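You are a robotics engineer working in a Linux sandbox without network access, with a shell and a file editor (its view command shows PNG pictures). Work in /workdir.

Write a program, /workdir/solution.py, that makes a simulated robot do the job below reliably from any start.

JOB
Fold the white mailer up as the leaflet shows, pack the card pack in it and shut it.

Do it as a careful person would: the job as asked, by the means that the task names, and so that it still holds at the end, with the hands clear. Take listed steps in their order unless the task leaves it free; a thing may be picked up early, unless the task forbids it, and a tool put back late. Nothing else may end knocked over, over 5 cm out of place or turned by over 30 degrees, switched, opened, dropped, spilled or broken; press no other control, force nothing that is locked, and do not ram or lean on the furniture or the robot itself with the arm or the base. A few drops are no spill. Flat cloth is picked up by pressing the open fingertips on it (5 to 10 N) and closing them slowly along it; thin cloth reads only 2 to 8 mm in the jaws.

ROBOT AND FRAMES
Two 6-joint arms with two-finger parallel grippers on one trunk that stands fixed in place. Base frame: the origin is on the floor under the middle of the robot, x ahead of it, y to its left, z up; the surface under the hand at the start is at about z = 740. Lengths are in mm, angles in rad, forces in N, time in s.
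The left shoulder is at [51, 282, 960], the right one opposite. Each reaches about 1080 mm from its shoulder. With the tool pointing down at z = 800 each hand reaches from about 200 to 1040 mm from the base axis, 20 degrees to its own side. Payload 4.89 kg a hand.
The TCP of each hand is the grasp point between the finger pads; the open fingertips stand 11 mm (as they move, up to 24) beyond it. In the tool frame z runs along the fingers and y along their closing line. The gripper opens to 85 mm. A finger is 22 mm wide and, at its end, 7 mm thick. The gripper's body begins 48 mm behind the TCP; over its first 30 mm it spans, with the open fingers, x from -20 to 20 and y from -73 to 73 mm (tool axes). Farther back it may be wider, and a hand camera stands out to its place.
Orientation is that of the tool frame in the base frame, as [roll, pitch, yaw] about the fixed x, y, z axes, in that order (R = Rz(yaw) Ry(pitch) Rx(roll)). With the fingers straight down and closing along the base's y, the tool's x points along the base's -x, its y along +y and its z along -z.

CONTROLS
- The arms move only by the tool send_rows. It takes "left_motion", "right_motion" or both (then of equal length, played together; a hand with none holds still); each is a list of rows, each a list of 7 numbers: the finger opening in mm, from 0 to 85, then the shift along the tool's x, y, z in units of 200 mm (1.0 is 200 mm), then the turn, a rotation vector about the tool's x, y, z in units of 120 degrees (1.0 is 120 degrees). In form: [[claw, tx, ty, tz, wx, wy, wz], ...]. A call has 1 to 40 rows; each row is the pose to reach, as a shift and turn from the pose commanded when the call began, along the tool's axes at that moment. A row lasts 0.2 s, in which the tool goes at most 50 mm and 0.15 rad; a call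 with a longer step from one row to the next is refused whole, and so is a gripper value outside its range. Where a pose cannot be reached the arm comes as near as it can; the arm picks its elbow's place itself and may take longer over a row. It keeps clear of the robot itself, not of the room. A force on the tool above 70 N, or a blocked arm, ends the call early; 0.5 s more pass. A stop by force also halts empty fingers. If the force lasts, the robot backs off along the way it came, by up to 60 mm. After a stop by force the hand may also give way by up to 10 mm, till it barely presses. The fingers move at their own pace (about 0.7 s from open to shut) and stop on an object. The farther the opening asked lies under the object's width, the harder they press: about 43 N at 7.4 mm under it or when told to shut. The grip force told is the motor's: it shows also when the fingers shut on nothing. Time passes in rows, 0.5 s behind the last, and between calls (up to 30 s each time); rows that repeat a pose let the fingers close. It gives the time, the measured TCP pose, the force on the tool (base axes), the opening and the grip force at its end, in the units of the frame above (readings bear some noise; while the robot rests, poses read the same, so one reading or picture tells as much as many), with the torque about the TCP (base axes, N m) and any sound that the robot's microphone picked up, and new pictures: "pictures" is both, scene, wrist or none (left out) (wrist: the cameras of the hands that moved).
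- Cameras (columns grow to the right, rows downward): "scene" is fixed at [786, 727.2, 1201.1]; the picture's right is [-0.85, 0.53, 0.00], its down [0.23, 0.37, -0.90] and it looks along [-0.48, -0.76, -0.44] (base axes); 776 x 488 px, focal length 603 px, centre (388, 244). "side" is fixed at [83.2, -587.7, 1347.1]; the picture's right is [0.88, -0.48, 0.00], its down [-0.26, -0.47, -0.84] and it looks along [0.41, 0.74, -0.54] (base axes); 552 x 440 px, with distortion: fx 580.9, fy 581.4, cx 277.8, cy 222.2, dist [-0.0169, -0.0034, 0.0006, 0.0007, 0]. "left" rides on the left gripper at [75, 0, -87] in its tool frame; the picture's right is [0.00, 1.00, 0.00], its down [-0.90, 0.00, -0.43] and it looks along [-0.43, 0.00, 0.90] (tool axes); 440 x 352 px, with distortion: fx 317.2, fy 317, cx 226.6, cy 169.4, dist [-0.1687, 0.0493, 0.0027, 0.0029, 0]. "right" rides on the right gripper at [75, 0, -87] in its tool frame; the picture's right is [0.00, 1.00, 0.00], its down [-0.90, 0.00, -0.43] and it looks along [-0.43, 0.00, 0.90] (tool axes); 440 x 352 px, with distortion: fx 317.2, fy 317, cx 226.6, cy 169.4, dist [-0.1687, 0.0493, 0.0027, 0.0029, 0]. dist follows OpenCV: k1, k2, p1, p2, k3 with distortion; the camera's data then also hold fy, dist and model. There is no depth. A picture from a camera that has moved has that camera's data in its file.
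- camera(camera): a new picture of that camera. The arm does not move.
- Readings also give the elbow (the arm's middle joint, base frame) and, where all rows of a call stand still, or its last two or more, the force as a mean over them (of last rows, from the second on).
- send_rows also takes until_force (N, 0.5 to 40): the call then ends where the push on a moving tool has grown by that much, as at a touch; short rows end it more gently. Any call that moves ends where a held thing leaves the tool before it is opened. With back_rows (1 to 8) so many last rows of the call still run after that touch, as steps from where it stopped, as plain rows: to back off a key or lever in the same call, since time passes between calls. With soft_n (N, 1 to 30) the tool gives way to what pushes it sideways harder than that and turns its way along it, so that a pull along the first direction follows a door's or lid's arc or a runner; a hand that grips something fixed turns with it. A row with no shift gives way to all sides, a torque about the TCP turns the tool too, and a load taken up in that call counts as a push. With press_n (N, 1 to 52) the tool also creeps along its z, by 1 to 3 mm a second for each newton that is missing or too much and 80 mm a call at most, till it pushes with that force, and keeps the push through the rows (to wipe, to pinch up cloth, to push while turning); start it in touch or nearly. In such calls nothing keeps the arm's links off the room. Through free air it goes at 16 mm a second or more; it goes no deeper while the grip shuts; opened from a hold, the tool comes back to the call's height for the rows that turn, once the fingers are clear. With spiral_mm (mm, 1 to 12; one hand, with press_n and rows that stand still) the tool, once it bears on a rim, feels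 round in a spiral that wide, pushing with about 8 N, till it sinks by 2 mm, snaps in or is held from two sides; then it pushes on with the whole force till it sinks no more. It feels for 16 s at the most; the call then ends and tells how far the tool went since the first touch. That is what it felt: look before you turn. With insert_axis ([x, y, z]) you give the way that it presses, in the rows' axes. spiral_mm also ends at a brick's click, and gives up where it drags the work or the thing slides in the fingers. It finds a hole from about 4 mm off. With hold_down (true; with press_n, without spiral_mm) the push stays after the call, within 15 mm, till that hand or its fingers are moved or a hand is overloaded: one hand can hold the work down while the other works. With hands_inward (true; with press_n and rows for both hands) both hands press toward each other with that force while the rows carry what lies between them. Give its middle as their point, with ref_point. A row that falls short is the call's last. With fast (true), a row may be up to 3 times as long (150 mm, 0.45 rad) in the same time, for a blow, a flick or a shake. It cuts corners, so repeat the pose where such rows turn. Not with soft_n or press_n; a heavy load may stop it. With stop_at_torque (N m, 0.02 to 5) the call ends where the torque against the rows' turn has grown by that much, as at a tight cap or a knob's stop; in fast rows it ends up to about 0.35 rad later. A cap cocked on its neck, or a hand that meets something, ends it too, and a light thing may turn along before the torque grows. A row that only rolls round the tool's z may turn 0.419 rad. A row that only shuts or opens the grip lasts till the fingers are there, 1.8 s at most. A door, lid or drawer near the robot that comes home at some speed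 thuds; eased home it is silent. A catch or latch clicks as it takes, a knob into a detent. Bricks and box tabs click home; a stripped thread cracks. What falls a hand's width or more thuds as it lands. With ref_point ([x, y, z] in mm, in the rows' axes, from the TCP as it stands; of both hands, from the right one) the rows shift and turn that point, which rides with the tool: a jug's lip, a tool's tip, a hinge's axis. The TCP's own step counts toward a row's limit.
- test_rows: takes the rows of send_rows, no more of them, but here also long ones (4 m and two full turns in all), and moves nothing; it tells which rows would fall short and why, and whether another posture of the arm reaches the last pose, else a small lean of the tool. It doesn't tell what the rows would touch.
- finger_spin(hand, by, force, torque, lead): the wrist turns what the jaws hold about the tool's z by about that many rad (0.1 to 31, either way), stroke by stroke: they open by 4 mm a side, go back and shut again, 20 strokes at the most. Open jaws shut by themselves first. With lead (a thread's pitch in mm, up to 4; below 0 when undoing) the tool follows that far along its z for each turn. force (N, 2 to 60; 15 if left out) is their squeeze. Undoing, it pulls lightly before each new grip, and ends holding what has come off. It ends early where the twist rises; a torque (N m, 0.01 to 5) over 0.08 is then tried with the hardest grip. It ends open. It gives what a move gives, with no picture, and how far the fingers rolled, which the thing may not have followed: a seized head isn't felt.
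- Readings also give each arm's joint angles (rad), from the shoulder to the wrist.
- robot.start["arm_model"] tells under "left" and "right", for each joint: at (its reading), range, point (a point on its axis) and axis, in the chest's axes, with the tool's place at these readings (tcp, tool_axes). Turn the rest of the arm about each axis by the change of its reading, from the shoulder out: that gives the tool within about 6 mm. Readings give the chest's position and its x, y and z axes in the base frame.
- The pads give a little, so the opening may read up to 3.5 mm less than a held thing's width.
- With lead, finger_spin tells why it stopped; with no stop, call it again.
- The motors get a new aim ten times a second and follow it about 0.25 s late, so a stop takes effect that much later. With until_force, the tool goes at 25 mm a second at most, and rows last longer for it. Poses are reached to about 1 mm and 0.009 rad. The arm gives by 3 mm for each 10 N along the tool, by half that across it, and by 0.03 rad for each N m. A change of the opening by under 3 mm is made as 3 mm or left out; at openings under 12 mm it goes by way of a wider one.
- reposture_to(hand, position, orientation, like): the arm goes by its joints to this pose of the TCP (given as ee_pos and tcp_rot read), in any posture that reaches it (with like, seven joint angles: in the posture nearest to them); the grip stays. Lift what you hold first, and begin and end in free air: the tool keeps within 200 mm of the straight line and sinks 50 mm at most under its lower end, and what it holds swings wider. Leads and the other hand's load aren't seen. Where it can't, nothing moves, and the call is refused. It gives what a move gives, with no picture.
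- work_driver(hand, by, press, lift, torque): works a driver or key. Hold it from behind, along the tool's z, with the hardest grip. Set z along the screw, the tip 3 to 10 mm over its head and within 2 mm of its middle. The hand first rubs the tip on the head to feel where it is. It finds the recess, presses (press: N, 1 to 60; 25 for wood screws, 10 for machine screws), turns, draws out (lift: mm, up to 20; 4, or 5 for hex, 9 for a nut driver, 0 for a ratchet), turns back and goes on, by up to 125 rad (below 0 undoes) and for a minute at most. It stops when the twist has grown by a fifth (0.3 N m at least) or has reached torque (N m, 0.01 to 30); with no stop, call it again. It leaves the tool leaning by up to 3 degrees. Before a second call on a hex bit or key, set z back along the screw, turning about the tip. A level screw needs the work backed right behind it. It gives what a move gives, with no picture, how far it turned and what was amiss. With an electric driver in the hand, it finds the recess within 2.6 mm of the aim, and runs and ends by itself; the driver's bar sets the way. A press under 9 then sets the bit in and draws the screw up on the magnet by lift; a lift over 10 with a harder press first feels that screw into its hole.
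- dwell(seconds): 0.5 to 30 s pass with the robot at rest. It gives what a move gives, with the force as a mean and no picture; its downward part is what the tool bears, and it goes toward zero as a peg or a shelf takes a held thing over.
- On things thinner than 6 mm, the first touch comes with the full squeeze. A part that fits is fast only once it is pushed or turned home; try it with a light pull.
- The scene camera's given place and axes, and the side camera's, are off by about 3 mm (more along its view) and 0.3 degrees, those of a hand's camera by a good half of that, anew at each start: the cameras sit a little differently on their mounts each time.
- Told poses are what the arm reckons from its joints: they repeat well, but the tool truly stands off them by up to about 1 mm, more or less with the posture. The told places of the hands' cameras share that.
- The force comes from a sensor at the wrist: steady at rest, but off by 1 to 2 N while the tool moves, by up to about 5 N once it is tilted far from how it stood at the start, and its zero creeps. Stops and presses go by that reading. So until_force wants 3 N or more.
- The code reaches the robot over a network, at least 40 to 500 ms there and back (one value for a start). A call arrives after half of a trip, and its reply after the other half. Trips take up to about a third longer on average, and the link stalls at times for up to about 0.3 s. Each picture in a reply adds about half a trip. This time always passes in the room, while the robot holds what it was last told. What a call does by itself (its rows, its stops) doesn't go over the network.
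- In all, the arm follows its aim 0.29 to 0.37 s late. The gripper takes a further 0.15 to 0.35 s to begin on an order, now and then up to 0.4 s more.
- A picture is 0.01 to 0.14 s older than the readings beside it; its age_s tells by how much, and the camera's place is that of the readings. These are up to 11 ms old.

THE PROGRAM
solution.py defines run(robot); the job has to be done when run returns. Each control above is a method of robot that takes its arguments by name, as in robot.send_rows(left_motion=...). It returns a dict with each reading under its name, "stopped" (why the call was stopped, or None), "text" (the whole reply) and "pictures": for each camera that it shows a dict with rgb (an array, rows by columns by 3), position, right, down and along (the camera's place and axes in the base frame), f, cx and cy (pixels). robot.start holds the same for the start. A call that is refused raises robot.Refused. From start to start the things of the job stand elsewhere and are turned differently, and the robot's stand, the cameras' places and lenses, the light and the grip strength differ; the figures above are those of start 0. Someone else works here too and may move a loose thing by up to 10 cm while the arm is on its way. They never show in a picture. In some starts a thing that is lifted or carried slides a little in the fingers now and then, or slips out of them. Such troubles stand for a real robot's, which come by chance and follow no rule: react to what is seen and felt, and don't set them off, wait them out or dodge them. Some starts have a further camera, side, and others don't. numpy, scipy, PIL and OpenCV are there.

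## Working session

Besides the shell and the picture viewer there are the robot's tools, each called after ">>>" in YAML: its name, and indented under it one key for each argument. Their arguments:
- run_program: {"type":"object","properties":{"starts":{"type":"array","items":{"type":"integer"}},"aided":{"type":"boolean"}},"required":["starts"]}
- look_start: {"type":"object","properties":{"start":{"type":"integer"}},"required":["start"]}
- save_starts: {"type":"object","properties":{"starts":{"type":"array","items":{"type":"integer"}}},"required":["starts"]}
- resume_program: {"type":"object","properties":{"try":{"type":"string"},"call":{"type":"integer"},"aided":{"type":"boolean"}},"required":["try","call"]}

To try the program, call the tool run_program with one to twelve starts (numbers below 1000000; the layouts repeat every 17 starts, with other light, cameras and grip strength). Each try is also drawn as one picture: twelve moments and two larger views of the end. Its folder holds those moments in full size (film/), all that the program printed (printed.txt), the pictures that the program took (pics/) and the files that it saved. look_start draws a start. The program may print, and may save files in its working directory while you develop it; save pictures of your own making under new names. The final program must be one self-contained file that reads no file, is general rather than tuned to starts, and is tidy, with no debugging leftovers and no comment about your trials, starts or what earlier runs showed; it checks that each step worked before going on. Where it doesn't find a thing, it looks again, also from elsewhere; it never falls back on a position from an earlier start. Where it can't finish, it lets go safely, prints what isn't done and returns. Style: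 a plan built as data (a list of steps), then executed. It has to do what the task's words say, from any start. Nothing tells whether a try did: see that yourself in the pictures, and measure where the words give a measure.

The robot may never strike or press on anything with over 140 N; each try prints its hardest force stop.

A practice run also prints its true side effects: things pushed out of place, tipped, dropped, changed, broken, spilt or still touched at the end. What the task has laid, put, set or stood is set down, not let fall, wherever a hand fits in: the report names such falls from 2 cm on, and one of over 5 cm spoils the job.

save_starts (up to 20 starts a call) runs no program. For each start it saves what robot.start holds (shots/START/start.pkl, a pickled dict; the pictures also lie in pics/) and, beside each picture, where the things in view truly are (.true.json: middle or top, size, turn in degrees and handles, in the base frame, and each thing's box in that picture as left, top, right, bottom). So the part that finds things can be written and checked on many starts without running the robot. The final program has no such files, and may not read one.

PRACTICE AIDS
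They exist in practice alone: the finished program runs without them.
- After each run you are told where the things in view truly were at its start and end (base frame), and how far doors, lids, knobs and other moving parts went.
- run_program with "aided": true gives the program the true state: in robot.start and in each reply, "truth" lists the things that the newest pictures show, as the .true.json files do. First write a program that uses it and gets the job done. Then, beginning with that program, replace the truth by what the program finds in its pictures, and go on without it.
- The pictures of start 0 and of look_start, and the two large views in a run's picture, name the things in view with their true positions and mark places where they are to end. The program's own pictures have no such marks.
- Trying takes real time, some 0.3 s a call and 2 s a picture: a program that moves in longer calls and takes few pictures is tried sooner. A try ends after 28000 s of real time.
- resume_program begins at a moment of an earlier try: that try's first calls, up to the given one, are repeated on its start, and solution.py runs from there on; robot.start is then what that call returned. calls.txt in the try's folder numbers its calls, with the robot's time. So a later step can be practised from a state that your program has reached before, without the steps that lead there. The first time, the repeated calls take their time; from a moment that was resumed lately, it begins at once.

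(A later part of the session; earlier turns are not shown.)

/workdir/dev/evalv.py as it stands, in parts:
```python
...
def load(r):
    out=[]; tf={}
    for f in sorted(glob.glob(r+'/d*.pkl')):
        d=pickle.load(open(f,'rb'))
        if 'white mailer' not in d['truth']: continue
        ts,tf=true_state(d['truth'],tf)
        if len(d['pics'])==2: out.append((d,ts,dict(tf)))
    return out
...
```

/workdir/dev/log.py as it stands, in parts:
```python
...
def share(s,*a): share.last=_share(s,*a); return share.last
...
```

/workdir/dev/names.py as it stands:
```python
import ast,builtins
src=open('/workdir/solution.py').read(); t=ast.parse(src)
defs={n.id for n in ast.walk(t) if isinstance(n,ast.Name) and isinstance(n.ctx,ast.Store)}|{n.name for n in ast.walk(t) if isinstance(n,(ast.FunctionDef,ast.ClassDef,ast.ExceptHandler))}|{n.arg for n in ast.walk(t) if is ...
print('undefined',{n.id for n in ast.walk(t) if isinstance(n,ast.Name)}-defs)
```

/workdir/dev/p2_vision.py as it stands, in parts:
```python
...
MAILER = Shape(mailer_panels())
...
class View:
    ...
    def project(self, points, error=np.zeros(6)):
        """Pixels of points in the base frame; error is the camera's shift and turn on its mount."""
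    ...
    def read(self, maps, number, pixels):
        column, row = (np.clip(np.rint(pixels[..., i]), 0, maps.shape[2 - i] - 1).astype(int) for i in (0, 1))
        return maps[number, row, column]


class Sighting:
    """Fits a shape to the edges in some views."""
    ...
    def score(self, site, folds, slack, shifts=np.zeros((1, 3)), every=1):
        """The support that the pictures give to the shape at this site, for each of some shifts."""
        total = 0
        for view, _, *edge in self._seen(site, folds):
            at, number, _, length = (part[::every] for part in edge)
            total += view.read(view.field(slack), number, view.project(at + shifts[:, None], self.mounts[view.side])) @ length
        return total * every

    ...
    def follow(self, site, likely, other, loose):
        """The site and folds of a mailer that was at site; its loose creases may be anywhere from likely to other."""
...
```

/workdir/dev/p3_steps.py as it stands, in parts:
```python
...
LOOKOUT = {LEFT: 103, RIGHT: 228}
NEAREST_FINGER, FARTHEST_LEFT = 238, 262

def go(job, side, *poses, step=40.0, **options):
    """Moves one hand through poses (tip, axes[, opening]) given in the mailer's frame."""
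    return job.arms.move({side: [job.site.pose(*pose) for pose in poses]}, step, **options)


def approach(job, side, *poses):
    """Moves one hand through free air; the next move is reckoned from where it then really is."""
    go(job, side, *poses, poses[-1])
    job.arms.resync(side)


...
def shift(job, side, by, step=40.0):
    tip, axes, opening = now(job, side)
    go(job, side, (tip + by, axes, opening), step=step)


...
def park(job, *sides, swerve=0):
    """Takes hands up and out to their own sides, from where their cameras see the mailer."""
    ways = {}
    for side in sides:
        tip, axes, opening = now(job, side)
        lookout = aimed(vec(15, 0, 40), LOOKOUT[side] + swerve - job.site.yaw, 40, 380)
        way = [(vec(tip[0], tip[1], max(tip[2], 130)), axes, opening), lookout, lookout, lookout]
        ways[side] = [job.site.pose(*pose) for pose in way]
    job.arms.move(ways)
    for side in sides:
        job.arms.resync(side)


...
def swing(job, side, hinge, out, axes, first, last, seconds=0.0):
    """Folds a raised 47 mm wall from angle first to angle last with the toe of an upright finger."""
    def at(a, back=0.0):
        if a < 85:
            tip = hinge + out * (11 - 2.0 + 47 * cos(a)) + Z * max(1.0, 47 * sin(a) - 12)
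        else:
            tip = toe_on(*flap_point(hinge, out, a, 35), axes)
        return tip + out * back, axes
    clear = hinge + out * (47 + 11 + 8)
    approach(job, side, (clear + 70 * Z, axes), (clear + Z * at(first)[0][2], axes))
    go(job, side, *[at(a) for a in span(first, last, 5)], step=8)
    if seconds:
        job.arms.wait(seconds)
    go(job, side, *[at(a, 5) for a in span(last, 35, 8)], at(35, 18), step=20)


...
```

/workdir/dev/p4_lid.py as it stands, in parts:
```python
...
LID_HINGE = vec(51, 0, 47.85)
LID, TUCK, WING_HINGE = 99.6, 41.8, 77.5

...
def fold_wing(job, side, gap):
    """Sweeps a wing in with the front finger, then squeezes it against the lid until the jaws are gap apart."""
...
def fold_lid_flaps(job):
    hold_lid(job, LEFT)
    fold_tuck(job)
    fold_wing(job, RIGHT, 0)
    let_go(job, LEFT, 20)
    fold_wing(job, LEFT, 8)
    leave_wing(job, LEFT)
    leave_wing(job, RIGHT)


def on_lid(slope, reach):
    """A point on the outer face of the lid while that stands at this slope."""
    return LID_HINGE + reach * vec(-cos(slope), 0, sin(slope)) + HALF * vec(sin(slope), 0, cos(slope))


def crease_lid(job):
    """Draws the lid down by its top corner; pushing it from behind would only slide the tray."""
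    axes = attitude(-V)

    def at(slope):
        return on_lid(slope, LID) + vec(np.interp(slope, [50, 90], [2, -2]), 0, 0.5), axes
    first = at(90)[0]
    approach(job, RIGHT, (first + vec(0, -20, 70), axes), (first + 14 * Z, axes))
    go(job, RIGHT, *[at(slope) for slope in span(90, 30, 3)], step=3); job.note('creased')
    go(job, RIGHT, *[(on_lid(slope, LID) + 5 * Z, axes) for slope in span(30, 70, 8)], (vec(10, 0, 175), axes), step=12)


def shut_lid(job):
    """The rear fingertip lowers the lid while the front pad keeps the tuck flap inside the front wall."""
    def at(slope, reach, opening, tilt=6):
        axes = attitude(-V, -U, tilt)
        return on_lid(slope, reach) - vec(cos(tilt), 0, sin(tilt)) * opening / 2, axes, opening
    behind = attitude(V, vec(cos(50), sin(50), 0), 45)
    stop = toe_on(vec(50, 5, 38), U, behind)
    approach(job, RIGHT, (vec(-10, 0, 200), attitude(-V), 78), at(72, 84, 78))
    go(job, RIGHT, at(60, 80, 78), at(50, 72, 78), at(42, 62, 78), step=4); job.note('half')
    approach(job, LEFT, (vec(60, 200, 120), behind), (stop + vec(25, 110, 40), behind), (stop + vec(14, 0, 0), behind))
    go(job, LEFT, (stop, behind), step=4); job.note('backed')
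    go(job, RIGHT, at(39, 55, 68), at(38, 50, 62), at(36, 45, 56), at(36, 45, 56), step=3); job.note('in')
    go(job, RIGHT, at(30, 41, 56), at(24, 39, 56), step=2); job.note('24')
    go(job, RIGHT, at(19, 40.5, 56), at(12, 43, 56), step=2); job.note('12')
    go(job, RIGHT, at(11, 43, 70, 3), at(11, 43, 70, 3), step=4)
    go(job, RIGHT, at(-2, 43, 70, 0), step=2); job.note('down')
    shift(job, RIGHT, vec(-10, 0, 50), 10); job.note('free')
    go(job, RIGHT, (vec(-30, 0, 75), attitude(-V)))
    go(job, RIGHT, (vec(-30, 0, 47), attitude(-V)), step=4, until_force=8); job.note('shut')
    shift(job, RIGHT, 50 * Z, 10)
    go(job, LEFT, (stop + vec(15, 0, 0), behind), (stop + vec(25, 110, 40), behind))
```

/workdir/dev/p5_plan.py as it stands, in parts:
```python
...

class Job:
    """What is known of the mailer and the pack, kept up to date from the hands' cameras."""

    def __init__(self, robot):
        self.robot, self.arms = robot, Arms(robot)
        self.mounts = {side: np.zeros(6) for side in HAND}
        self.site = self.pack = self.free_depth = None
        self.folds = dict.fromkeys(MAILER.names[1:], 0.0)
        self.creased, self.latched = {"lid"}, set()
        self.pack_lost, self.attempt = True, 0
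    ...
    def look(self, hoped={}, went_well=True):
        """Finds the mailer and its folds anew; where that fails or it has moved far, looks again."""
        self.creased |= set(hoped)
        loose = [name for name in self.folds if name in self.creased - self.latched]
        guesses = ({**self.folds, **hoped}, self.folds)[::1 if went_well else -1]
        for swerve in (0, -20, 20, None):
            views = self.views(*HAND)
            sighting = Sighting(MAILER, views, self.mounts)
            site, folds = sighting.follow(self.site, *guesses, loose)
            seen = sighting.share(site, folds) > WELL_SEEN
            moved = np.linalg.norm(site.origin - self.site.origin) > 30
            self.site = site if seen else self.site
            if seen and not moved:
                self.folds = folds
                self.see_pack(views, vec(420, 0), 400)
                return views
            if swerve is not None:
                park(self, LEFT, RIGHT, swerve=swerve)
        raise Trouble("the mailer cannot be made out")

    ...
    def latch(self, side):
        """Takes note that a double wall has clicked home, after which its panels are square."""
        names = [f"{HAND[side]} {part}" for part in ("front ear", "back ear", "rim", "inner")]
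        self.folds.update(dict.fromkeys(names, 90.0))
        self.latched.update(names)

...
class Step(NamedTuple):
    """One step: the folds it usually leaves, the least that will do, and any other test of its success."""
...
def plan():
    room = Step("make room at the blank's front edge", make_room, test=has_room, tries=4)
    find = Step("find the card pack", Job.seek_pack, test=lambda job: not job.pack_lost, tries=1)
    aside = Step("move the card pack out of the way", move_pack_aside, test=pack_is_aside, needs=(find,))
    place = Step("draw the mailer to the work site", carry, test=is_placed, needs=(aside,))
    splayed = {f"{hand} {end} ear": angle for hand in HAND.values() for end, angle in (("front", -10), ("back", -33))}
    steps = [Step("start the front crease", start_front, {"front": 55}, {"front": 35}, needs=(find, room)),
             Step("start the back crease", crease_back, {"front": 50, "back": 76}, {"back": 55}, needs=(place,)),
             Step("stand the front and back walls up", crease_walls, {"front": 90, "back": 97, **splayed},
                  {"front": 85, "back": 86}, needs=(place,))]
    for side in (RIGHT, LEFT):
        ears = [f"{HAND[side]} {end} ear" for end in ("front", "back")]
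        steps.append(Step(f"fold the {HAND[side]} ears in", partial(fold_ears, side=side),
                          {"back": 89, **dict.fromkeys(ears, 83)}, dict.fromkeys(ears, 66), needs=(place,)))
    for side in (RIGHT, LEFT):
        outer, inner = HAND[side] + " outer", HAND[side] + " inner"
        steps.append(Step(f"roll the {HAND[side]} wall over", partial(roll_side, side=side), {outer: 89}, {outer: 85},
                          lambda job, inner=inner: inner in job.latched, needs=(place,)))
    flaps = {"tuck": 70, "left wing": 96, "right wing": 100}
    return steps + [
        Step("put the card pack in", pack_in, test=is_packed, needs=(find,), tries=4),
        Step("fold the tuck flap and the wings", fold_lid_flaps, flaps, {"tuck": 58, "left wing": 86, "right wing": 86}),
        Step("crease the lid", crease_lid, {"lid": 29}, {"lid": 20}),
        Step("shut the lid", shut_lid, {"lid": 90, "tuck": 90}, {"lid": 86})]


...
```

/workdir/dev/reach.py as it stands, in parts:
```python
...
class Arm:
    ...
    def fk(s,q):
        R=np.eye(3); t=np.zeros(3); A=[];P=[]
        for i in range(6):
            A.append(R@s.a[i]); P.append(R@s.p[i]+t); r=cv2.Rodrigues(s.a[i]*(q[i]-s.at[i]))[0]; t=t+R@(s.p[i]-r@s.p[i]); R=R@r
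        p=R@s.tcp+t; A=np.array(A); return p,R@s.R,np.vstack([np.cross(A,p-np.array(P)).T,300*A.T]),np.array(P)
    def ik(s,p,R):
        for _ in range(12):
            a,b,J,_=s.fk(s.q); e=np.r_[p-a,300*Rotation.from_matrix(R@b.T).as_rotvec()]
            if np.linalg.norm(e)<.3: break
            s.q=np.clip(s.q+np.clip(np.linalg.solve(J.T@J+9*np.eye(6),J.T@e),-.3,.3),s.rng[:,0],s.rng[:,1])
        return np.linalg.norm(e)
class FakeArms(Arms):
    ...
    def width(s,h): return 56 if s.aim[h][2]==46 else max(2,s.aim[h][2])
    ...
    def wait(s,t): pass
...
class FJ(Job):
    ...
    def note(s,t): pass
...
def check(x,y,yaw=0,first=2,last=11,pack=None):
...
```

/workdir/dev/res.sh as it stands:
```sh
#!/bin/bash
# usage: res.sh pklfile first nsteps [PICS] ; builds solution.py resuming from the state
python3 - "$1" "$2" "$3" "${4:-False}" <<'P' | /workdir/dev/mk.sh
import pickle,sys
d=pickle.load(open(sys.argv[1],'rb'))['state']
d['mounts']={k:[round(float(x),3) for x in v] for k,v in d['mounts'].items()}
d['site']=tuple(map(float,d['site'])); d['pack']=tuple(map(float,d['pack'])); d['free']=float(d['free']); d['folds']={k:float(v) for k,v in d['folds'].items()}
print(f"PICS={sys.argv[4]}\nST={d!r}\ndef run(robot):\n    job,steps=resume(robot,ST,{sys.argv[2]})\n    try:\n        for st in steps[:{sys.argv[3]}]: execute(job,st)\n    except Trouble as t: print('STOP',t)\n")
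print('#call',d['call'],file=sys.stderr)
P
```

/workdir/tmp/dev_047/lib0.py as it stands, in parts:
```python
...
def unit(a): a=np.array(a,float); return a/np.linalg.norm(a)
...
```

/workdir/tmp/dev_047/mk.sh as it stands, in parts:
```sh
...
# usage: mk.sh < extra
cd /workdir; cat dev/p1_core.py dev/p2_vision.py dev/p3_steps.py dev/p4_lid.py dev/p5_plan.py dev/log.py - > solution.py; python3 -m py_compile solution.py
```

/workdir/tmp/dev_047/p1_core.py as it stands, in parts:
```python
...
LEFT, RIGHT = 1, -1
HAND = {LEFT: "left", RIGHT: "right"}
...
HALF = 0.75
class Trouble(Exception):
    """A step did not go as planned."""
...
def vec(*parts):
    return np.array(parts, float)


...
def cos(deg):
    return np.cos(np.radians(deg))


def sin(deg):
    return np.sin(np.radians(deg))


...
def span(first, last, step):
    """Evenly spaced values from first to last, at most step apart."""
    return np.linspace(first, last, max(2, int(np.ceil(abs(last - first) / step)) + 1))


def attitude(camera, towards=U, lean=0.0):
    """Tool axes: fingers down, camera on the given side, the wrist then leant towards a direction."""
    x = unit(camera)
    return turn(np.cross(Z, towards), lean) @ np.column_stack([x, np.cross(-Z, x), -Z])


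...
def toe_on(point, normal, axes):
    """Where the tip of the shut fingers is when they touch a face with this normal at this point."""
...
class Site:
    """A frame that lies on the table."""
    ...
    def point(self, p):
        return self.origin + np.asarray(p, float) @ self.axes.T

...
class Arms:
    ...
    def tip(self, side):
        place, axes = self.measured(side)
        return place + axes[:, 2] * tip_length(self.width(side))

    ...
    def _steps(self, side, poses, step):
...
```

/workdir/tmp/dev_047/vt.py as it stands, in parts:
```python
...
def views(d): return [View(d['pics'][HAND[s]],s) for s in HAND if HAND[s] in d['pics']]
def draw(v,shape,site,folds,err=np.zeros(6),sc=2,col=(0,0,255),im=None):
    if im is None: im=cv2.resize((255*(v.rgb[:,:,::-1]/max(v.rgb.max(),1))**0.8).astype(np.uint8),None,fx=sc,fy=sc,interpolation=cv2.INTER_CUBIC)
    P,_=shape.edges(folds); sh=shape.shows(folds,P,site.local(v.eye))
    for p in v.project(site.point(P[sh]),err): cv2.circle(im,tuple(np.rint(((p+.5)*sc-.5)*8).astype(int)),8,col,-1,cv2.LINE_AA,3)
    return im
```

View /workdir/tmp/a.png

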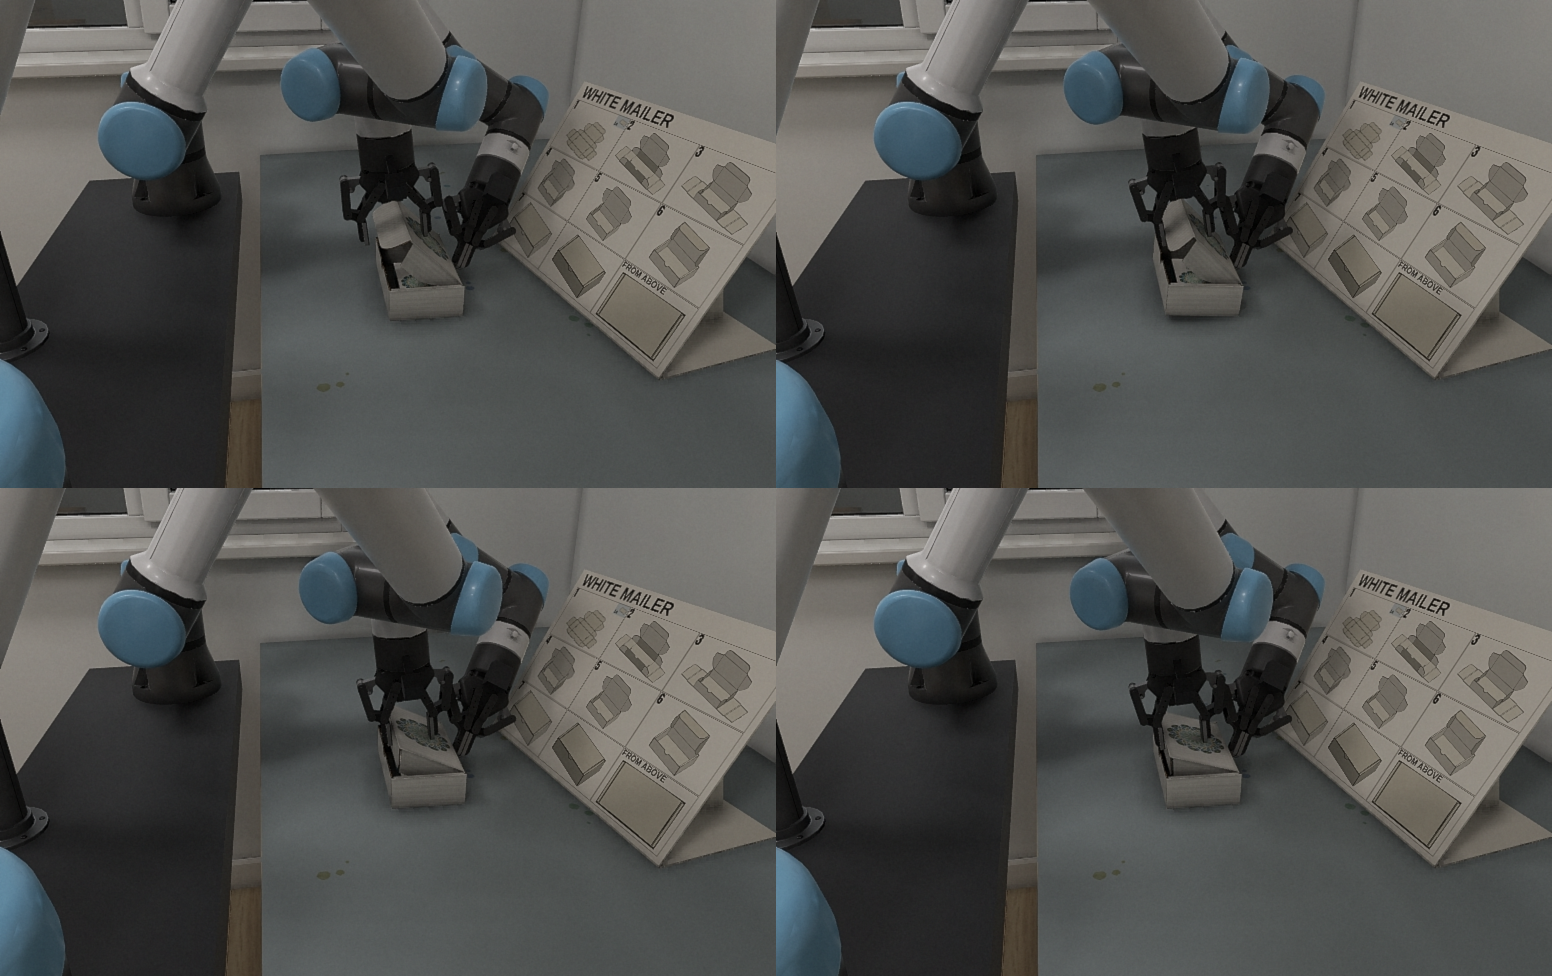

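```bash
cd /workdir; cat > tmp/t1.py <<'E'
import sys; sys.path.insert(0,'/workdir/dev')
from vt import *
d=pickle.load(open('runs/048_start12/d30_view.pkl','rb')); st=d['state']
vs=views(d); S=Sighting(MAILER,vs,st['mounts']); site=Site(*st['site']); print(st['site'],st['folds'])
loose=[n for n in st['folds'] if n in st['creased']-st['latched']]; print(loose)
likely={**st['folds'],'lid':90,'tuck':90}
s,f=S.follow(site,likely,st['folds'],loose); print(s.origin,s.yaw,{n:round(f[n]) for n in loose},S.share(s,f))
for T in (90,68):
    print(T,[(a,round(S.score(s,{**f,'lid':a,'tuck':T,'back':90},1.5)[0])) for a in range(-10,100,4)])
cv2.imwrite('tmp/a.png',np.hstack([draw(v,MAILER,s,f,st['mounts'][v.side]) for v in vs]))
E
python3 tmp/t1.py
```

```text
(np.float64(371.9604756785244), np.float64(122.62004727601898), np.float64(-12.695179009120741)) {'front': np.float64(89.82283725333892), 'back': np.float64(91.19698944359675), 'lid': np.float64(28.120384566820555), 'tuck': np.float64(68.8459425051111), 'left front ear': 90.0, 'left back ear': 90.0, 'left wing': np.float64(90.39475890050473), 'left outer': np.float64(89.59654666830795), 'left rim': 90.0, 'left inner': 90.0, 'right front ear': 90.0, 'right back ear': 90.0, 'right wing': np.float64(102.12959323758298), 'right outer': np.float64(90.64974930171289), 'right rim': 90.0, 'right inner': 90.0}
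['front', 'back', 'lid', 'tuck', 'left wing', 'left outer', 'right wing', 'right outer']
[370.7430434  122.50883454 740.        ] -12.645945037994325 {'front': 90, 'back': 94, 'lid': 85, 'tuck': 90, 'left wing': 90, 'left outer': 90, 'right wing': 109, 'right outer': 90} 0.7639755183973032
90 [(-10, 101), (-6, 124), (-2, 144), (2, 115), (6, 105), (10, 96), (14, 89), (18, 88), (22, 83), (26, 87), (30, 82), (34, 82), (38, 74), (42, 80), (46, 89), (50, 81), (54, 89), (58, 71), (62, 61), (66, 61), (70, 67), (74, 76), (78, 118), (82, 120), (86, 127), (90, 124), (94, 133), (98, 130)]
68 [(-10, 101), (-6, 130), (-2, 149), (2, 116), (6, 103), (10, 96), (14, 90), (18, 87), (22, 84), (26, 85), (30, 81), (34, 82), (38, 76), (42, 79), (46, 78), (50, 63), (54, 50), (58, 35), (62, 36), (66, 36), (70, 33), (74, 38), (78, 53), (82, 52), (86, 63), (90, 90), (94, 101), (98, 103)]
```

View /workdir/tmp/a.png

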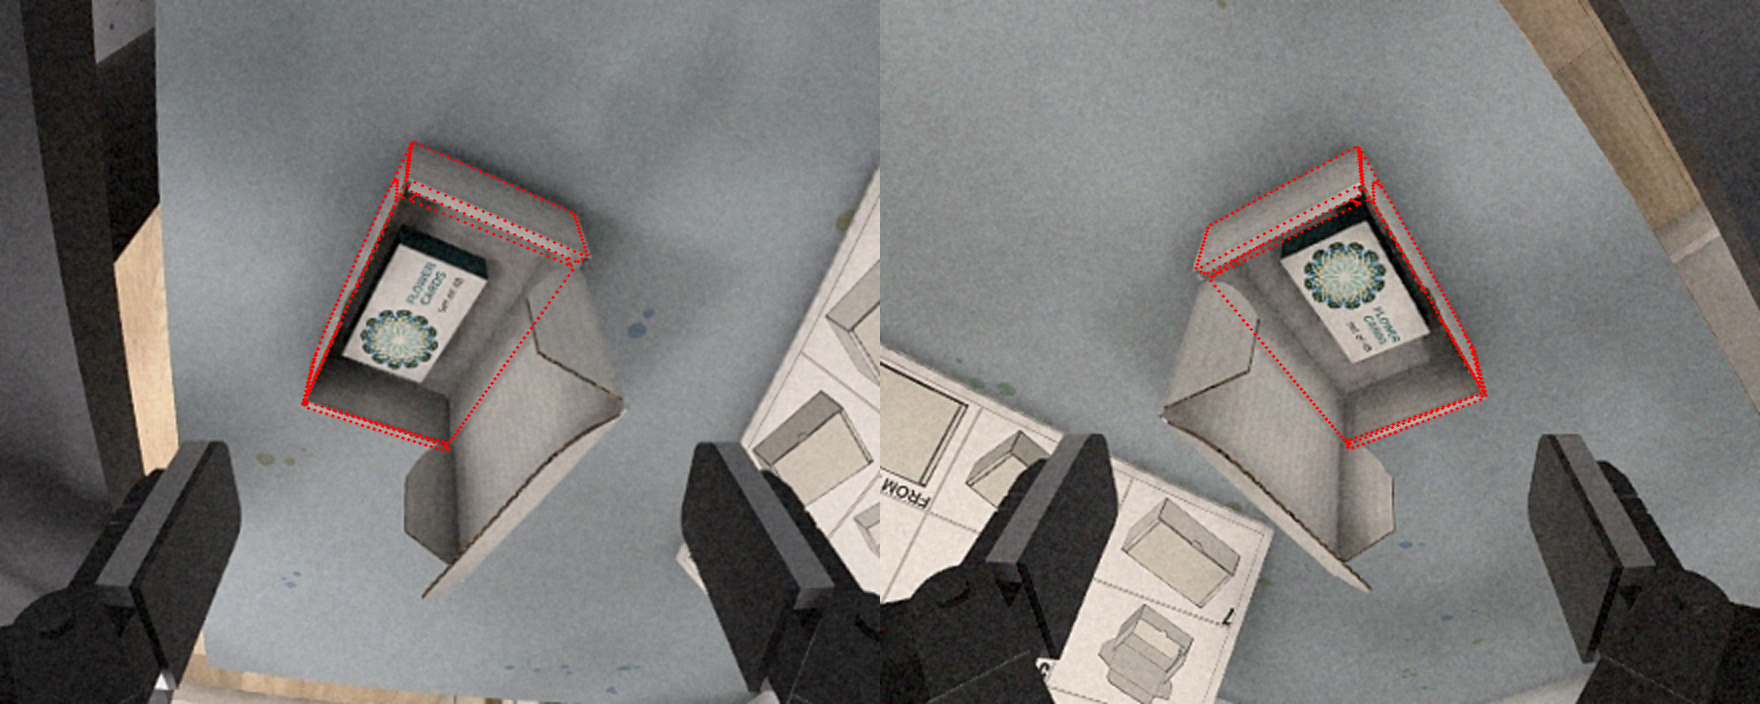

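```bash
cd /workdir; cat > tmp/t2.py <<'E'
import sys; sys.path.insert(0,'/workdir/dev')
from vt import *
LID_HINGE=vec(51,0,47.85)
def plans(vs,mounts,site,slope):
    r,v=np.meshgrid(np.arange(10,90,1.5),np.arange(-66,67,1.5))
    P=LID_HINGE+r[...,None]*vec(-cos(slope),0,sin(slope))+v[...,None]*V+HALF*Z
    out=[]
    for w in vs:
        p=cv2.remap(np.log(w.rgb.mean(axis=2)+5),w.project(site.point(P),mounts[w.side]).astype(np.float32),None,cv2.INTER_LINEAR)
        out.append(cv2.GaussianBlur(p,(0,0),1.2)-cv2.GaussianBlur(p,(0,0),8))
    return out
ims=[]
for r in sorted(glob.glob('runs/04[78]_start*')):
    fs=sorted(glob.glob(r+'/d*_view.pkl')); L=open(r+'/log.txt').read()
    for m in re.finditer(r'\[(\d+) c.*== (shut the lid|crease the lid|fold the tuck).*@\[\s*(-?\d+)\.\s+(-?\d+)\.\] (\S+)',L):
        d=pickle.load(open(f'{r}/d{int(m[1]):02d}_view.pkl','rb')); site=Site(float(m[3]),float(m[4]),float(m[5])); vs=views(d)
        c=[np.corrcoef(*[p.ravel() for p in plans(vs,d['state']['mounts'],site,s)])[0,1] for s in (-4,-2,0,2,4,6,10)]
        print(r[-11:],m[2][:6],np.round(c,2))
        if m[2][0]=='s': ims.append(np.hstack(plans(vs,d['state']['mounts'],site,0)))
cv2.imwrite('tmp/a.png',cv2.resize(np.clip(128+250*np.hstack(ims),0,255).astype(np.uint8),None,fx=1.3,fy=1.3))
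E
python3 tmp/t2.py
```

```text
/047_start1 fold t [ 0.11  0.06 -0.01 -0.09 -0.09  0.    0.14]
/047_start1 crease [ 0.3   0.21  0.09 -0.05 -0.09 -0.07  0.02]
/047_start1 shut t [ 0.76  0.98  0.82  0.49  0.26  0.11 -0.05]
/047_start4 fold t [ 0.1   0.01 -0.07 -0.11 -0.1  -0.03  0.06]
/047_start4 crease [ 0.09 -0.04 -0.12 -0.14 -0.09 -0.04  0.01]
/047_start4 shut t [ 0.75  0.97  0.83  0.51  0.27  0.1  -0.05]
048_start11 fold t [ 0.17  0.09 -0.02 -0.11 -0.12 -0.04  0.08]
048_start11 crease [ 0.16  0.1   0.02 -0.04 -0.06 -0.02  0.06]
048_start11 shut t [ 0.71  0.96  0.9   0.6   0.34  0.17 -0.03]
048_start12 fold t [ 0.14  0.05 -0.03 -0.06 -0.04  0.01  0.07]
048_start12 crease [ 0.23  0.1  -0.05 -0.09 -0.06 -0.02  0.02]
048_start12 shut t [ 0.07  0.03 -0.02 -0.06 -0.03  0.05  0.03]
048_start12 shut t [-0.09 -0.08 -0.06 -0.09 -0.06  0.02  0.05]
048_start12 shut t [-0.15 -0.15 -0.15 -0.17 -0.13 -0.04 -0.01]
048_start15 fold t [ 0.06 -0.03 -0.08 -0.1  -0.07 -0.01  0.07]
048_start15 crease [ 0.09 -0.03 -0.1  -0.11 -0.07 -0.03  0.  ]
048_start15 shut t [ 0.81  0.98  0.81  0.51  0.28  0.11 -0.05]
048_start16 fold t [ 0.07 -0.04 -0.13 -0.16 -0.12 -0.    0.1 ]
048_start16 crease [-0.01 -0.11 -0.13 -0.11 -0.07 -0.03  0.02]
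048_start16 shut t [ 0.92  0.89  0.57  0.3   0.13  0.01 -0.09]
/048_start2 fold t [ 0.19  0.11  0.   -0.1  -0.1  -0.02  0.08]
/048_start2 crease [ 0.12  0.05 -0.04 -0.1  -0.11 -0.07  0.03]
/048_start2 shut t [ 0.68  0.95  0.92  0.63  0.38  0.2  -0.01]
/048_start6 fold t [ 0.14  0.04 -0.05 -0.1  -0.07 -0.    0.05]
/048_start6 crease [ 0.2   0.08 -0.02 -0.06 -0.05 -0.01  0.03]
/048_start6 shut t [ 0.86  0.97  0.72  0.41  0.2   0.05 -0.07]
/048_start8 fold t [ 0.12  0.   -0.06 -0.08 -0.07 -0.01  0.06]
/048_start8 crease [ 0.17  0.06 -0.03 -0.05 -0.03  0.02  0.04]
/048_start8 shut t [ 0.94  0.9   0.59  0.33  0.16  0.03 -0.08]
```

View /workdir/tmp/a.png

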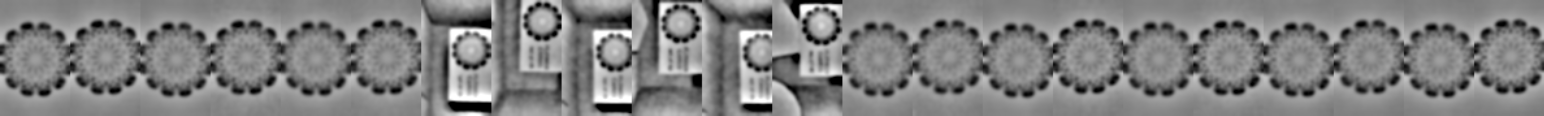

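```bash
cd /workdir; sed -n 66,90p runs/048_start10/calls.txt; python3 - <<'E'
import cv2,numpy as np
r='runs/048_start10/'
ims=[cv2.imread(r+n) for n in ('film/10_230s.png','film/11_247s.png')]
print([i.shape for i in ims])
cv2.imwrite('tmp/a.png',np.hstack(ims))
E
cat dev/reach.py | head -70
```

```text
66 161.2 s camera
67 170.4 s send_rows
68 172.9 s send_rows
69 175.1 s send_rows
70 175.2 s camera
71 181.7 s send_rows
72 187.1 s send_rows
73 199.7 s dwell
74 203.6 s send_rows
75 207.3 s send_rows
76 210.9 s send_rows
77 217.2 s send_rows
78 229.7 s dwell
79 233.9 s send_rows
80 234.9 s send_rows
81 236.6 s send_rows
82 236.6 s camera
83 238.5 s send_rows
84 239.4 s send_rows
85 240.8 s send_rows
86 241.7 s send_rows
87 242.5 s send_rows
88 243.4 s send_rows
89 244.2 s send_rows
90 245.1 s send_rows
[(400, 640, 3), (400, 640, 3)]
import pickle,sys
src=''.join(open(f'/workdir/dev/{f}.py').read() for f in('p1_core','p2_vision','p3_steps','p4_lid','p5_plan')); exec(src)
ST=pickle.load(open('/workdir/shots/10/start.pkl','rb'))
class Arm:
    def __init__(s,name):
        m=ST['arm_model'][name]; k=[0,1,3,4,5,6]; s.at=np.array(m['at'])[k]; s.rng=np.array(m['range'])[k]; s.p=np.array(m['point'])[k]+ST['chest position']; s.a=np.array(m['axis'])[k]; s.tcp=np.array(m['tcp'])+ST['chest position']; s.R=np.array(m['tool_axes']).T; s.q=s.at.copy()
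    def fk(s,q):
        R=np.eye(3); t=np.zeros(3); A=[];P=[]
        for i in range(6):
            A.append(R@s.a[i]); P.append(R@s.p[i]+t); r=cv2.Rodrigues(s.a[i]*(q[i]-s.at[i]))[0]; t=t+R@(s.p[i]-r@s.p[i]); R=R@r
        p=R@s.tcp+t; A=np.array(A); return p,R@s.R,np.vstack([np.cross(A,p-np.array(P)).T,300*A.T]),np.array(P)
    def ik(s,p,R):
        for _ in range(12):
            a,b,J,_=s.fk(s.q); e=np.r_[p-a,300*Rotation.from_matrix(R@b.T).as_rotvec()]
            if np.linalg.norm(e)<.3: break
            s.q=np.clip(s.q+np.clip(np.linalg.solve(J.T@J+9*np.eye(6),J.T@e),-.3,.3),s.rng[:,0],s.rng[:,1])
        return np.linalg.norm(e)
class FakeArms(Arms):
    def __init__(s):
        s.arm={h:Arm(HAND[h]) for h in HAND}; s.aim={h:(*s.arm[h].fk(s.arm[h].q)[:2],85) for h in HAND}; s.heard='click'; s.bad={}; s.margin={}
    def measured(s,h): return s.aim[h][:2]
    def width(s,h): return 56 if s.aim[h][2]==46 else max(2,s.aim[h][2])
    def force(s,h): return vec(-50,0,50)
    def wait(s,t): pass
    def press(s,h,n): p,R,o=s.aim[h]; s.aim[h]=(p-6*Z,R,o)
    def move(s,ways,step=40,**o):
        if o.get('until_force')==4: h,=ways; p,R,w=ways[h][0]; s.aim[h]=((p+s.aim[h][0])/2,R,w); return True
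        s.heard='click'
        for h,poses in ways.items():
            for p,R,w in s._steps(h,poses,40):
                A=s.arm[h]; e=A.ik(p,R); m=np.minimum(A.q-A.rng[:,0],A.rng[:,1]-A.q); k=HAND[h][0]+str(m.argmin()+1)
                if e>2: s.bad[k]=max(s.bad.get(k,0),round(e))
                elif m.min()<.3: s.margin[k]=min(s.margin.get(k,9),round(float(m.min()),2))
            s.aim[h]=poses[-1]
        return False
class FJ(Job):
    def __init__(s,x,y,yaw=0):
        s.arms=FakeArms(); s.site=Site(x,y,yaw); s.folds=dict.fromkeys(MAILER.names[1:],0.); s.attempt=0; s.pack=Site(420,-120,30); s.latched=set(); s.free_depth=600
    def note(s,t): pass
    def confirm(s,h): pass
    def views(s,*a): pass
    def see_pack(s,*a): return True
def check(x,y,yaw=0,first=2,last=11,pack=None):
    j=FJ(x,y,yaw); out=[]
    if pack: j.pack=Site(*pack)
    j.arms.move({h:[Site(0,0,0).pose(*aimed(vec(*at,0),180,0,440))] for h,at in zip(HAND,STATIONS[0])}); park(j,LEFT,RIGHT)
    for i,st in enumerate(plan()):
        if first<=i<last:
            j.arms.bad={}; j.arms.margin={}; st.act(j); park(j,LEFT,RIGHT)
            if j.arms.bad or j.arms.margin: out.append(f"{i}:"+','.join([f'{k}!{v}' for k,v in j.arms.bad.items()]+[f'{k}~{v}' for k,v in j.arms.margin.items() if k not in j.arms.bad]))
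        j.folds.update(st.usual)
    return ' '.join(out)
if __name__=='__main__':
    for x in(400,414,426,440):
        for y in(100,140,200,223,234,260): print(x,y,check(x,y))
```

View /workdir/tmp/a.png

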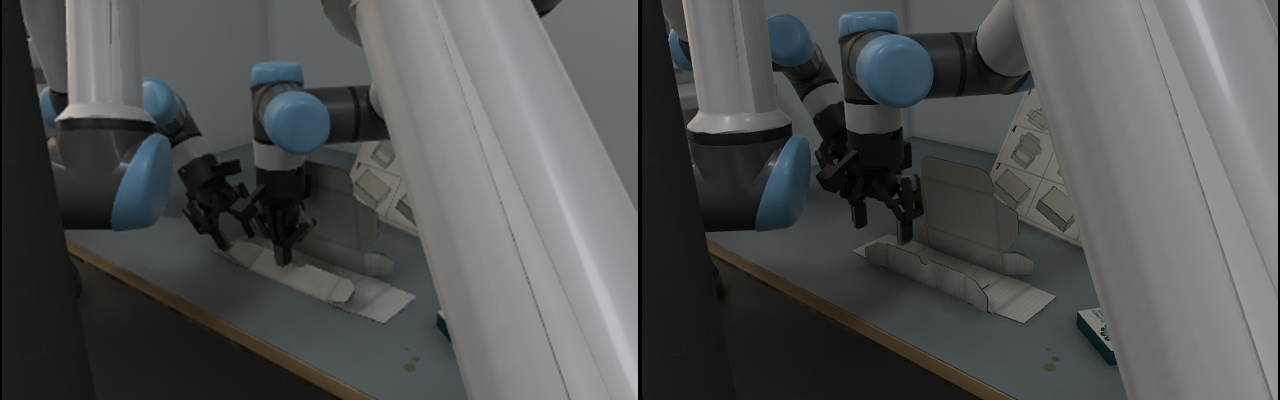

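```bash
cd /workdir; python3 - <<'E'
import re
s=open('dev/reach.py').read()
s=s.replace('''class FakeArms(Arms):''','''def caps(A):
    p,R,_,P=A.fk(A.q); n=np.cross(P[2]-P[1],P[3]-P[2]); ax=unit(P[4]-P[3]); e=P[2]+ax*((P[1]-P[2])@ax)
    segs=[('upper',P[1],e,54),('elbow',e,P[2],54),('fore',P[2],P[3],42),('w1',P[3],P[4]+ax*20,42),('w2',P[4]-unit(P[5]-P[4])*40,P[5],42),('w3',P[5]-R[:,2]*40,p-R[:,2]*110,42),('cam',p+R@vec(75,0,-100),p+R@vec(30,0,-100),25),('jaw',p+R@vec(0,-50,-65),p+R@vec(0,50,-65),20)]
    k=np.linspace(0,1,14)[:,None]; return [(nm,a+(b-a)*k,r) for nm,a,b,r in segs]
def gap(L,R):
    return min((np.linalg.norm(a[:,None]-b,axis=2).min()-r-q,n+'/'+m) for n,a,r in caps(L) for m,b,q in caps(R))
class FakeArms(Arms):''')
old=s[s.index("        for h,poses in ways.items():\n            for p,R,w"):s.index("        return False\nclass FJ")]
new='''        paths={h:s._steps(h,poses,40) for h,poses in ways.items()}
        for i in range(max(map(len,paths.values()))):
            for h in paths:
                p,R,w=paths[h][min(i,len(paths[h])-1)]
                A=s.arm[h]; e=A.ik(p,R); m=np.minimum(A.q-A.rng[:,0],A.rng[:,1]-A.q); k=HAND[h][0]+str(m.argmin()+1)
                if e>2: s.bad[k]=max(s.bad.get(k,0),round(e))
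                elif m.min()<.2: s.margin[k]=min(s.margin.get(k,9),round(float(m.min()),2))
            g,k=gap(s.arm[LEFT],s.arm[RIGHT])
            if g<GAP: s.margin[k]=min(s.margin.get(k,999),round(g))
        for h in ways: s.aim[h]=ways[h][-1]
'''
s=s.replace(old,new).replace("class Arm:","GAP=45\nclass Arm:")
s=s[:s.index("if __name__")]+'''if __name__=='__main__':
    for y in(120,180,223,234,260): print(426,y,check(426,y))
'''
open('dev/reach.py','w').write(s)
E
python3 - <<'E'
import sys; sys.path.insert(0,'/workdir/dev')
from reach import *
print(np.round(Arm('left').p))
for y in(120,180,223,234,260): print(430,y,check(430,y))
E
```

```text
[[  60.  420.  960.]
 [ 127.  300.  960.]
 [ -39.  357. 1368.]
 [ 289.  539. 1256.]
 [ 351.  428. 1256.]
 [ 438.  477. 1156.]]
430 120 4:l3~0.12 7:w3/w3~41 10:jaw/jaw~22
430 180 4:l3~0.15 7:w3/w3~41 10:jaw/jaw~22
430 223 2:upper/cam~33 3:l3~0.2 4:l3~0.19 5:l3~0.19 7:l3~0.19,w3/w3~41 10:jaw/jaw~22
430 234 2:upper/cam~26 3:l3~0.19 5:l3~0.19 7:l3~0.19,w3/w3~41 10:jaw/jaw~22
430 260 2:upper/cam~11 3:l3~0.19 5:l3~0.19 7:l3~0.19,w3/w3~41 10:jaw/jaw~21
```

```bash
cd /workdir; cp -r dev tmp/dev_048; python3 - <<'E'
def sub(f,a,b):
    s=open(f).read(); assert s.count(a)==1,(f,a,s.count(a)); open(f,'w').write(s.replace(a,b))
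f='dev/p3_steps.py'
sub(f,'''        way = [(vec(tip[0], tip[1], max(tip[2], 130)), axes, opening), lookout, lookout, lookout]
''','''        way = [(tip + max(130 - tip[2], 0) * vec(0, 0.8 * side, 1), axes, opening), lookout, lookout, lookout]
''')
sub(f,"238, 262","238, 242")
f='dev/p4_lid.py'
s=open(f).read()
s=s[:s.index("def crease_lid")]+'''def crease_lid(job):
    """Draws the lid down by its top corner; pushing it from behind would only slide the tray."""
    axes, first = attitude(-V), min(92 - job.folds["lid"], 90)

    def at(slope):
        return on_lid(slope, LID) + vec(np.interp(slope, [50, 90], [2, -2]), 0, 0.5), axes
    approach(job, RIGHT, (at(first)[0] + vec(0, -20, 70), axes), (at(first)[0] + 14 * Z, axes))
    go(job, RIGHT, *[at(slope) for slope in span(first, 30, 3)], step=3); job.note('creased')
    go(job, RIGHT, *[(on_lid(slope, LID) + 5 * Z, axes) for slope in span(30, 70, 8)], (vec(10, 0, 175), axes), step=12)


def astride(slope, reach, opening, tilt):
    """The pose with the rear fingertip on the lid at this reach from its hinge, and the front one ahead of it."""
    return on_lid(slope, reach) - vec(cos(tilt), 0, sin(tilt)) * opening / 2, attitude(-V, -U, tilt), opening


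def roof_grip(slope, tuck):
    """The reach and tilt at which jaws 56 mm apart have one fingertip on the lid and one on the tuck flap's face."""
    ahead, below = 30 * cos(tuck), 30 * sin(tuck)
    pitch = np.degrees(np.arcsin(below / 56))
    return LID + ahead - 56 * cos(pitch), pitch - slope


def tuck_in(job):
    """The rear fingertip lowers the lid while the front one bends the tuck flap in behind the front wall."""
    def gripping(slope, tuck, opening=56):
        reach, tilt = roof_grip(slope, tuck)
        return astride(slope, reach, opening, tilt)
    tuck = np.clip(job.folds["tuck"], 50, 90)
    reach, tilt = roof_grip(34, tuck)
    lowering = [astride(slope, np.interp(slope, [34, 60, 72], [reach, 80, 84]), 78, np.interp(slope, [34, 60], [tilt, 6]))
                for slope in span(max(101 - job.folds["lid"], 45), 34, 8)]
    approach(job, RIGHT, (vec(-10, 0, 200), attitude(-V), 78), lowering[0])
    go(job, RIGHT, *lowering, step=4); job.note('half')
    behind = attitude(V, vec(cos(50), sin(50), 0), 45)
    stop = toe_on(vec(50, 5, 38), U, behind)
    aside = (stop + vec(25, 110, 40), behind)
    approach(job, LEFT, (vec(60, 200, 120), behind), aside)
    if go(job, LEFT, (stop + vec(14, 0, 0), behind), (stop, behind), step=5, until_force=12):
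        raise Trouble("the hand cannot get behind the tray")
    job.note('backed')
    go(job, RIGHT, *[gripping(34, tuck, opening) for opening in span(78, 56, 3.2)], gripping(34, tuck), step=3); job.note('closed')
    go(job, RIGHT, *[gripping(np.interp(a, [69, 90, 105], [34, 32, 28]), a) for a in span(tuck, 105, 5)], step=2); job.note('in')
    if job.arms.width(RIGHT) > 59:
        raise Trouble("the tuck flap is jammed between the fingers")
    go(job, RIGHT, astride(24, 39, 56, 6), astride(19, 40.5, 56, 6), astride(12, 43, 56, 6), step=2); job.note('12')
    go(job, RIGHT, *[astride(11, 43, 70, 3)] * 2, step=4)
    go(job, RIGHT, astride(-2, 43, 70, 0), step=2, until_force=15); job.note('down')
    shift(job, RIGHT, vec(-10, 0, 50), 10); job.note('free')
    go(job, LEFT, (stop + vec(15, 0, 0), behind), aside)


def shut_lid(job):
    if job.folds["lid"] < LID_CAUGHT:
        tuck_in(job)
    approach(job, RIGHT, (vec(-30, 0, 100), attitude(-V)), (vec(-30, 0, 80), attitude(-V)))
    go(job, RIGHT, (vec(-30, 0, 47), attitude(-V)), step=4, until_force=8); job.note('shut')
    shift(job, RIGHT, 50 * Z, 10)
'''
s=s.replace("LID, TUCK, WING_HINGE = 99.6, 41.8, 77.5","LID, LID_CAUGHT = 99.6, 70")
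s=s.replace('''    fold_wing(job, LEFT, 8)
''','''    fold_wing(job, LEFT, 8)
    job.arms.wait(6)
''')
open(f,'w').write(s)
f='dev/p5_plan.py'
sub(f,'''class Job:
    """What''','''def lid_slope(views, mounts, site):
    """The slope of a lid that is down, at which both cameras see the same print on it; None if there is none."""
    reach, across = np.meshgrid(np.arange(10, 90, 1.5), np.arange(-66, 67, 1.5))

    def prints(slope):
        points = site.point(on_lid(slope, reach[..., None]) + across[..., None] * V)
        for view in views:
            pixels = view.project(points, mounts[view.side]).astype(np.float32)
            top = cv2.remap(np.log(view.rgb.mean(axis=2) + 5), pixels, None, cv2.INTER_LINEAR)
            yield (cv2.GaussianBlur(top, (0, 0), 1.2) - cv2.GaussianBlur(top, (0, 0), 8)).ravel()
    likeness, slope = max((np.corrcoef(*prints(slope))[0, 1], slope) for slope in range(-7, 90 - LID_CAUGHT))
    return slope if likeness > 0.7 else None


class Job:
    """What''')
sub(f,'''            sighting = Sighting(MAILER, views, self.mounts)
            site, folds = sighting.follow(self.site, *guesses, loose)
            seen''','''            sighting = Sighting(MAILER, views, self.mounts)
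            site, folds = sighting.follow(self.site, *guesses, loose)
            if folds["lid"] >= LID_CAUGHT:
                slope = lid_slope(views, self.mounts, site)
                if slope is None:
                    site, folds = sighting.follow(site, {**self.folds, "lid": 35, "tuck": 62}, {**self.folds, "lid": 15}, loose)
                folds["lid"] = min(folds["lid"], LID_CAUGHT - 1) if slope is None else 90.0 - slope
            seen''')
sub(f,'''        names = [f"{HAND[side]} {part}" for part in ("front ear", "back ear", "rim", "inner")]
''','''        names = [f"{HAND[side]} {part}" for part in ("front ear", "back ear", "rim", "inner")]
        names += ["front", "back"] if self.latched else []
''')
sub(f,'''    return steps + [
''','''    crease = Step("crease the lid", crease_lid, {"lid": 29}, {"lid": 20})
    return steps + [
''')
sub(f,'''        Step("crease the lid", crease_lid, {"lid": 29}, {"lid": 20}),
        Step("shut the lid", shut_lid, {"lid": 90, "tuck": 90}, {"lid": 86})]''','''        crease,
        Step("shut the lid", shut_lid, {"lid": 90, "tuck": 90}, {"lid": 88}, needs=(crease,), tries=4)]''')
E
grep -n "TUCK\b\|WING_HINGE" dev/p*.py; python3 - <<'E'
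import sys; sys.path.insert(0,'/workdir/dev')
from reach import *
for s,t in((34,55),(34,69),(32,90),(28,105),(24,114)): print(s,t,np.round(roof_grip(s,t),1))
for y in(120,180,234,242): print(430,y,check(430,y))
E
```

```text
34 55 [66.5 -8. ]
34 69 [61.9 -4. ]
32 90 [52.3  0.4]
28 105 [43.9  3.2]
24 114 [38.6  5.3]
430 120 4:l3~0.12 7:w3/w3~41 10:jaw/jaw~22
430 180 4:l3~0.15 7:w3/w3~41 10:jaw/jaw~22
430 234 2:upper/cam~29 3:l3~0.19 5:l3~0.19 7:l3~0.19,w3/w3~41 10:jaw/jaw~22
430 242 2:upper/cam~24 3:l3~0.19 5:l3~0.19 7:l3~0.19,w3/w3~41 10:jaw/jaw~22
```

```bash
cd /workdir; sed -i 's/(clear + 70 \* Z, axes), (clear + Z/(clear + 50 * Z, axes), (clear + Z/' dev/p3_steps.py; dev/res.sh runs/048_start12/d28_view.pkl 10 1 True; python3 dev/names.py
```

```text
undefined set()#call 257
```

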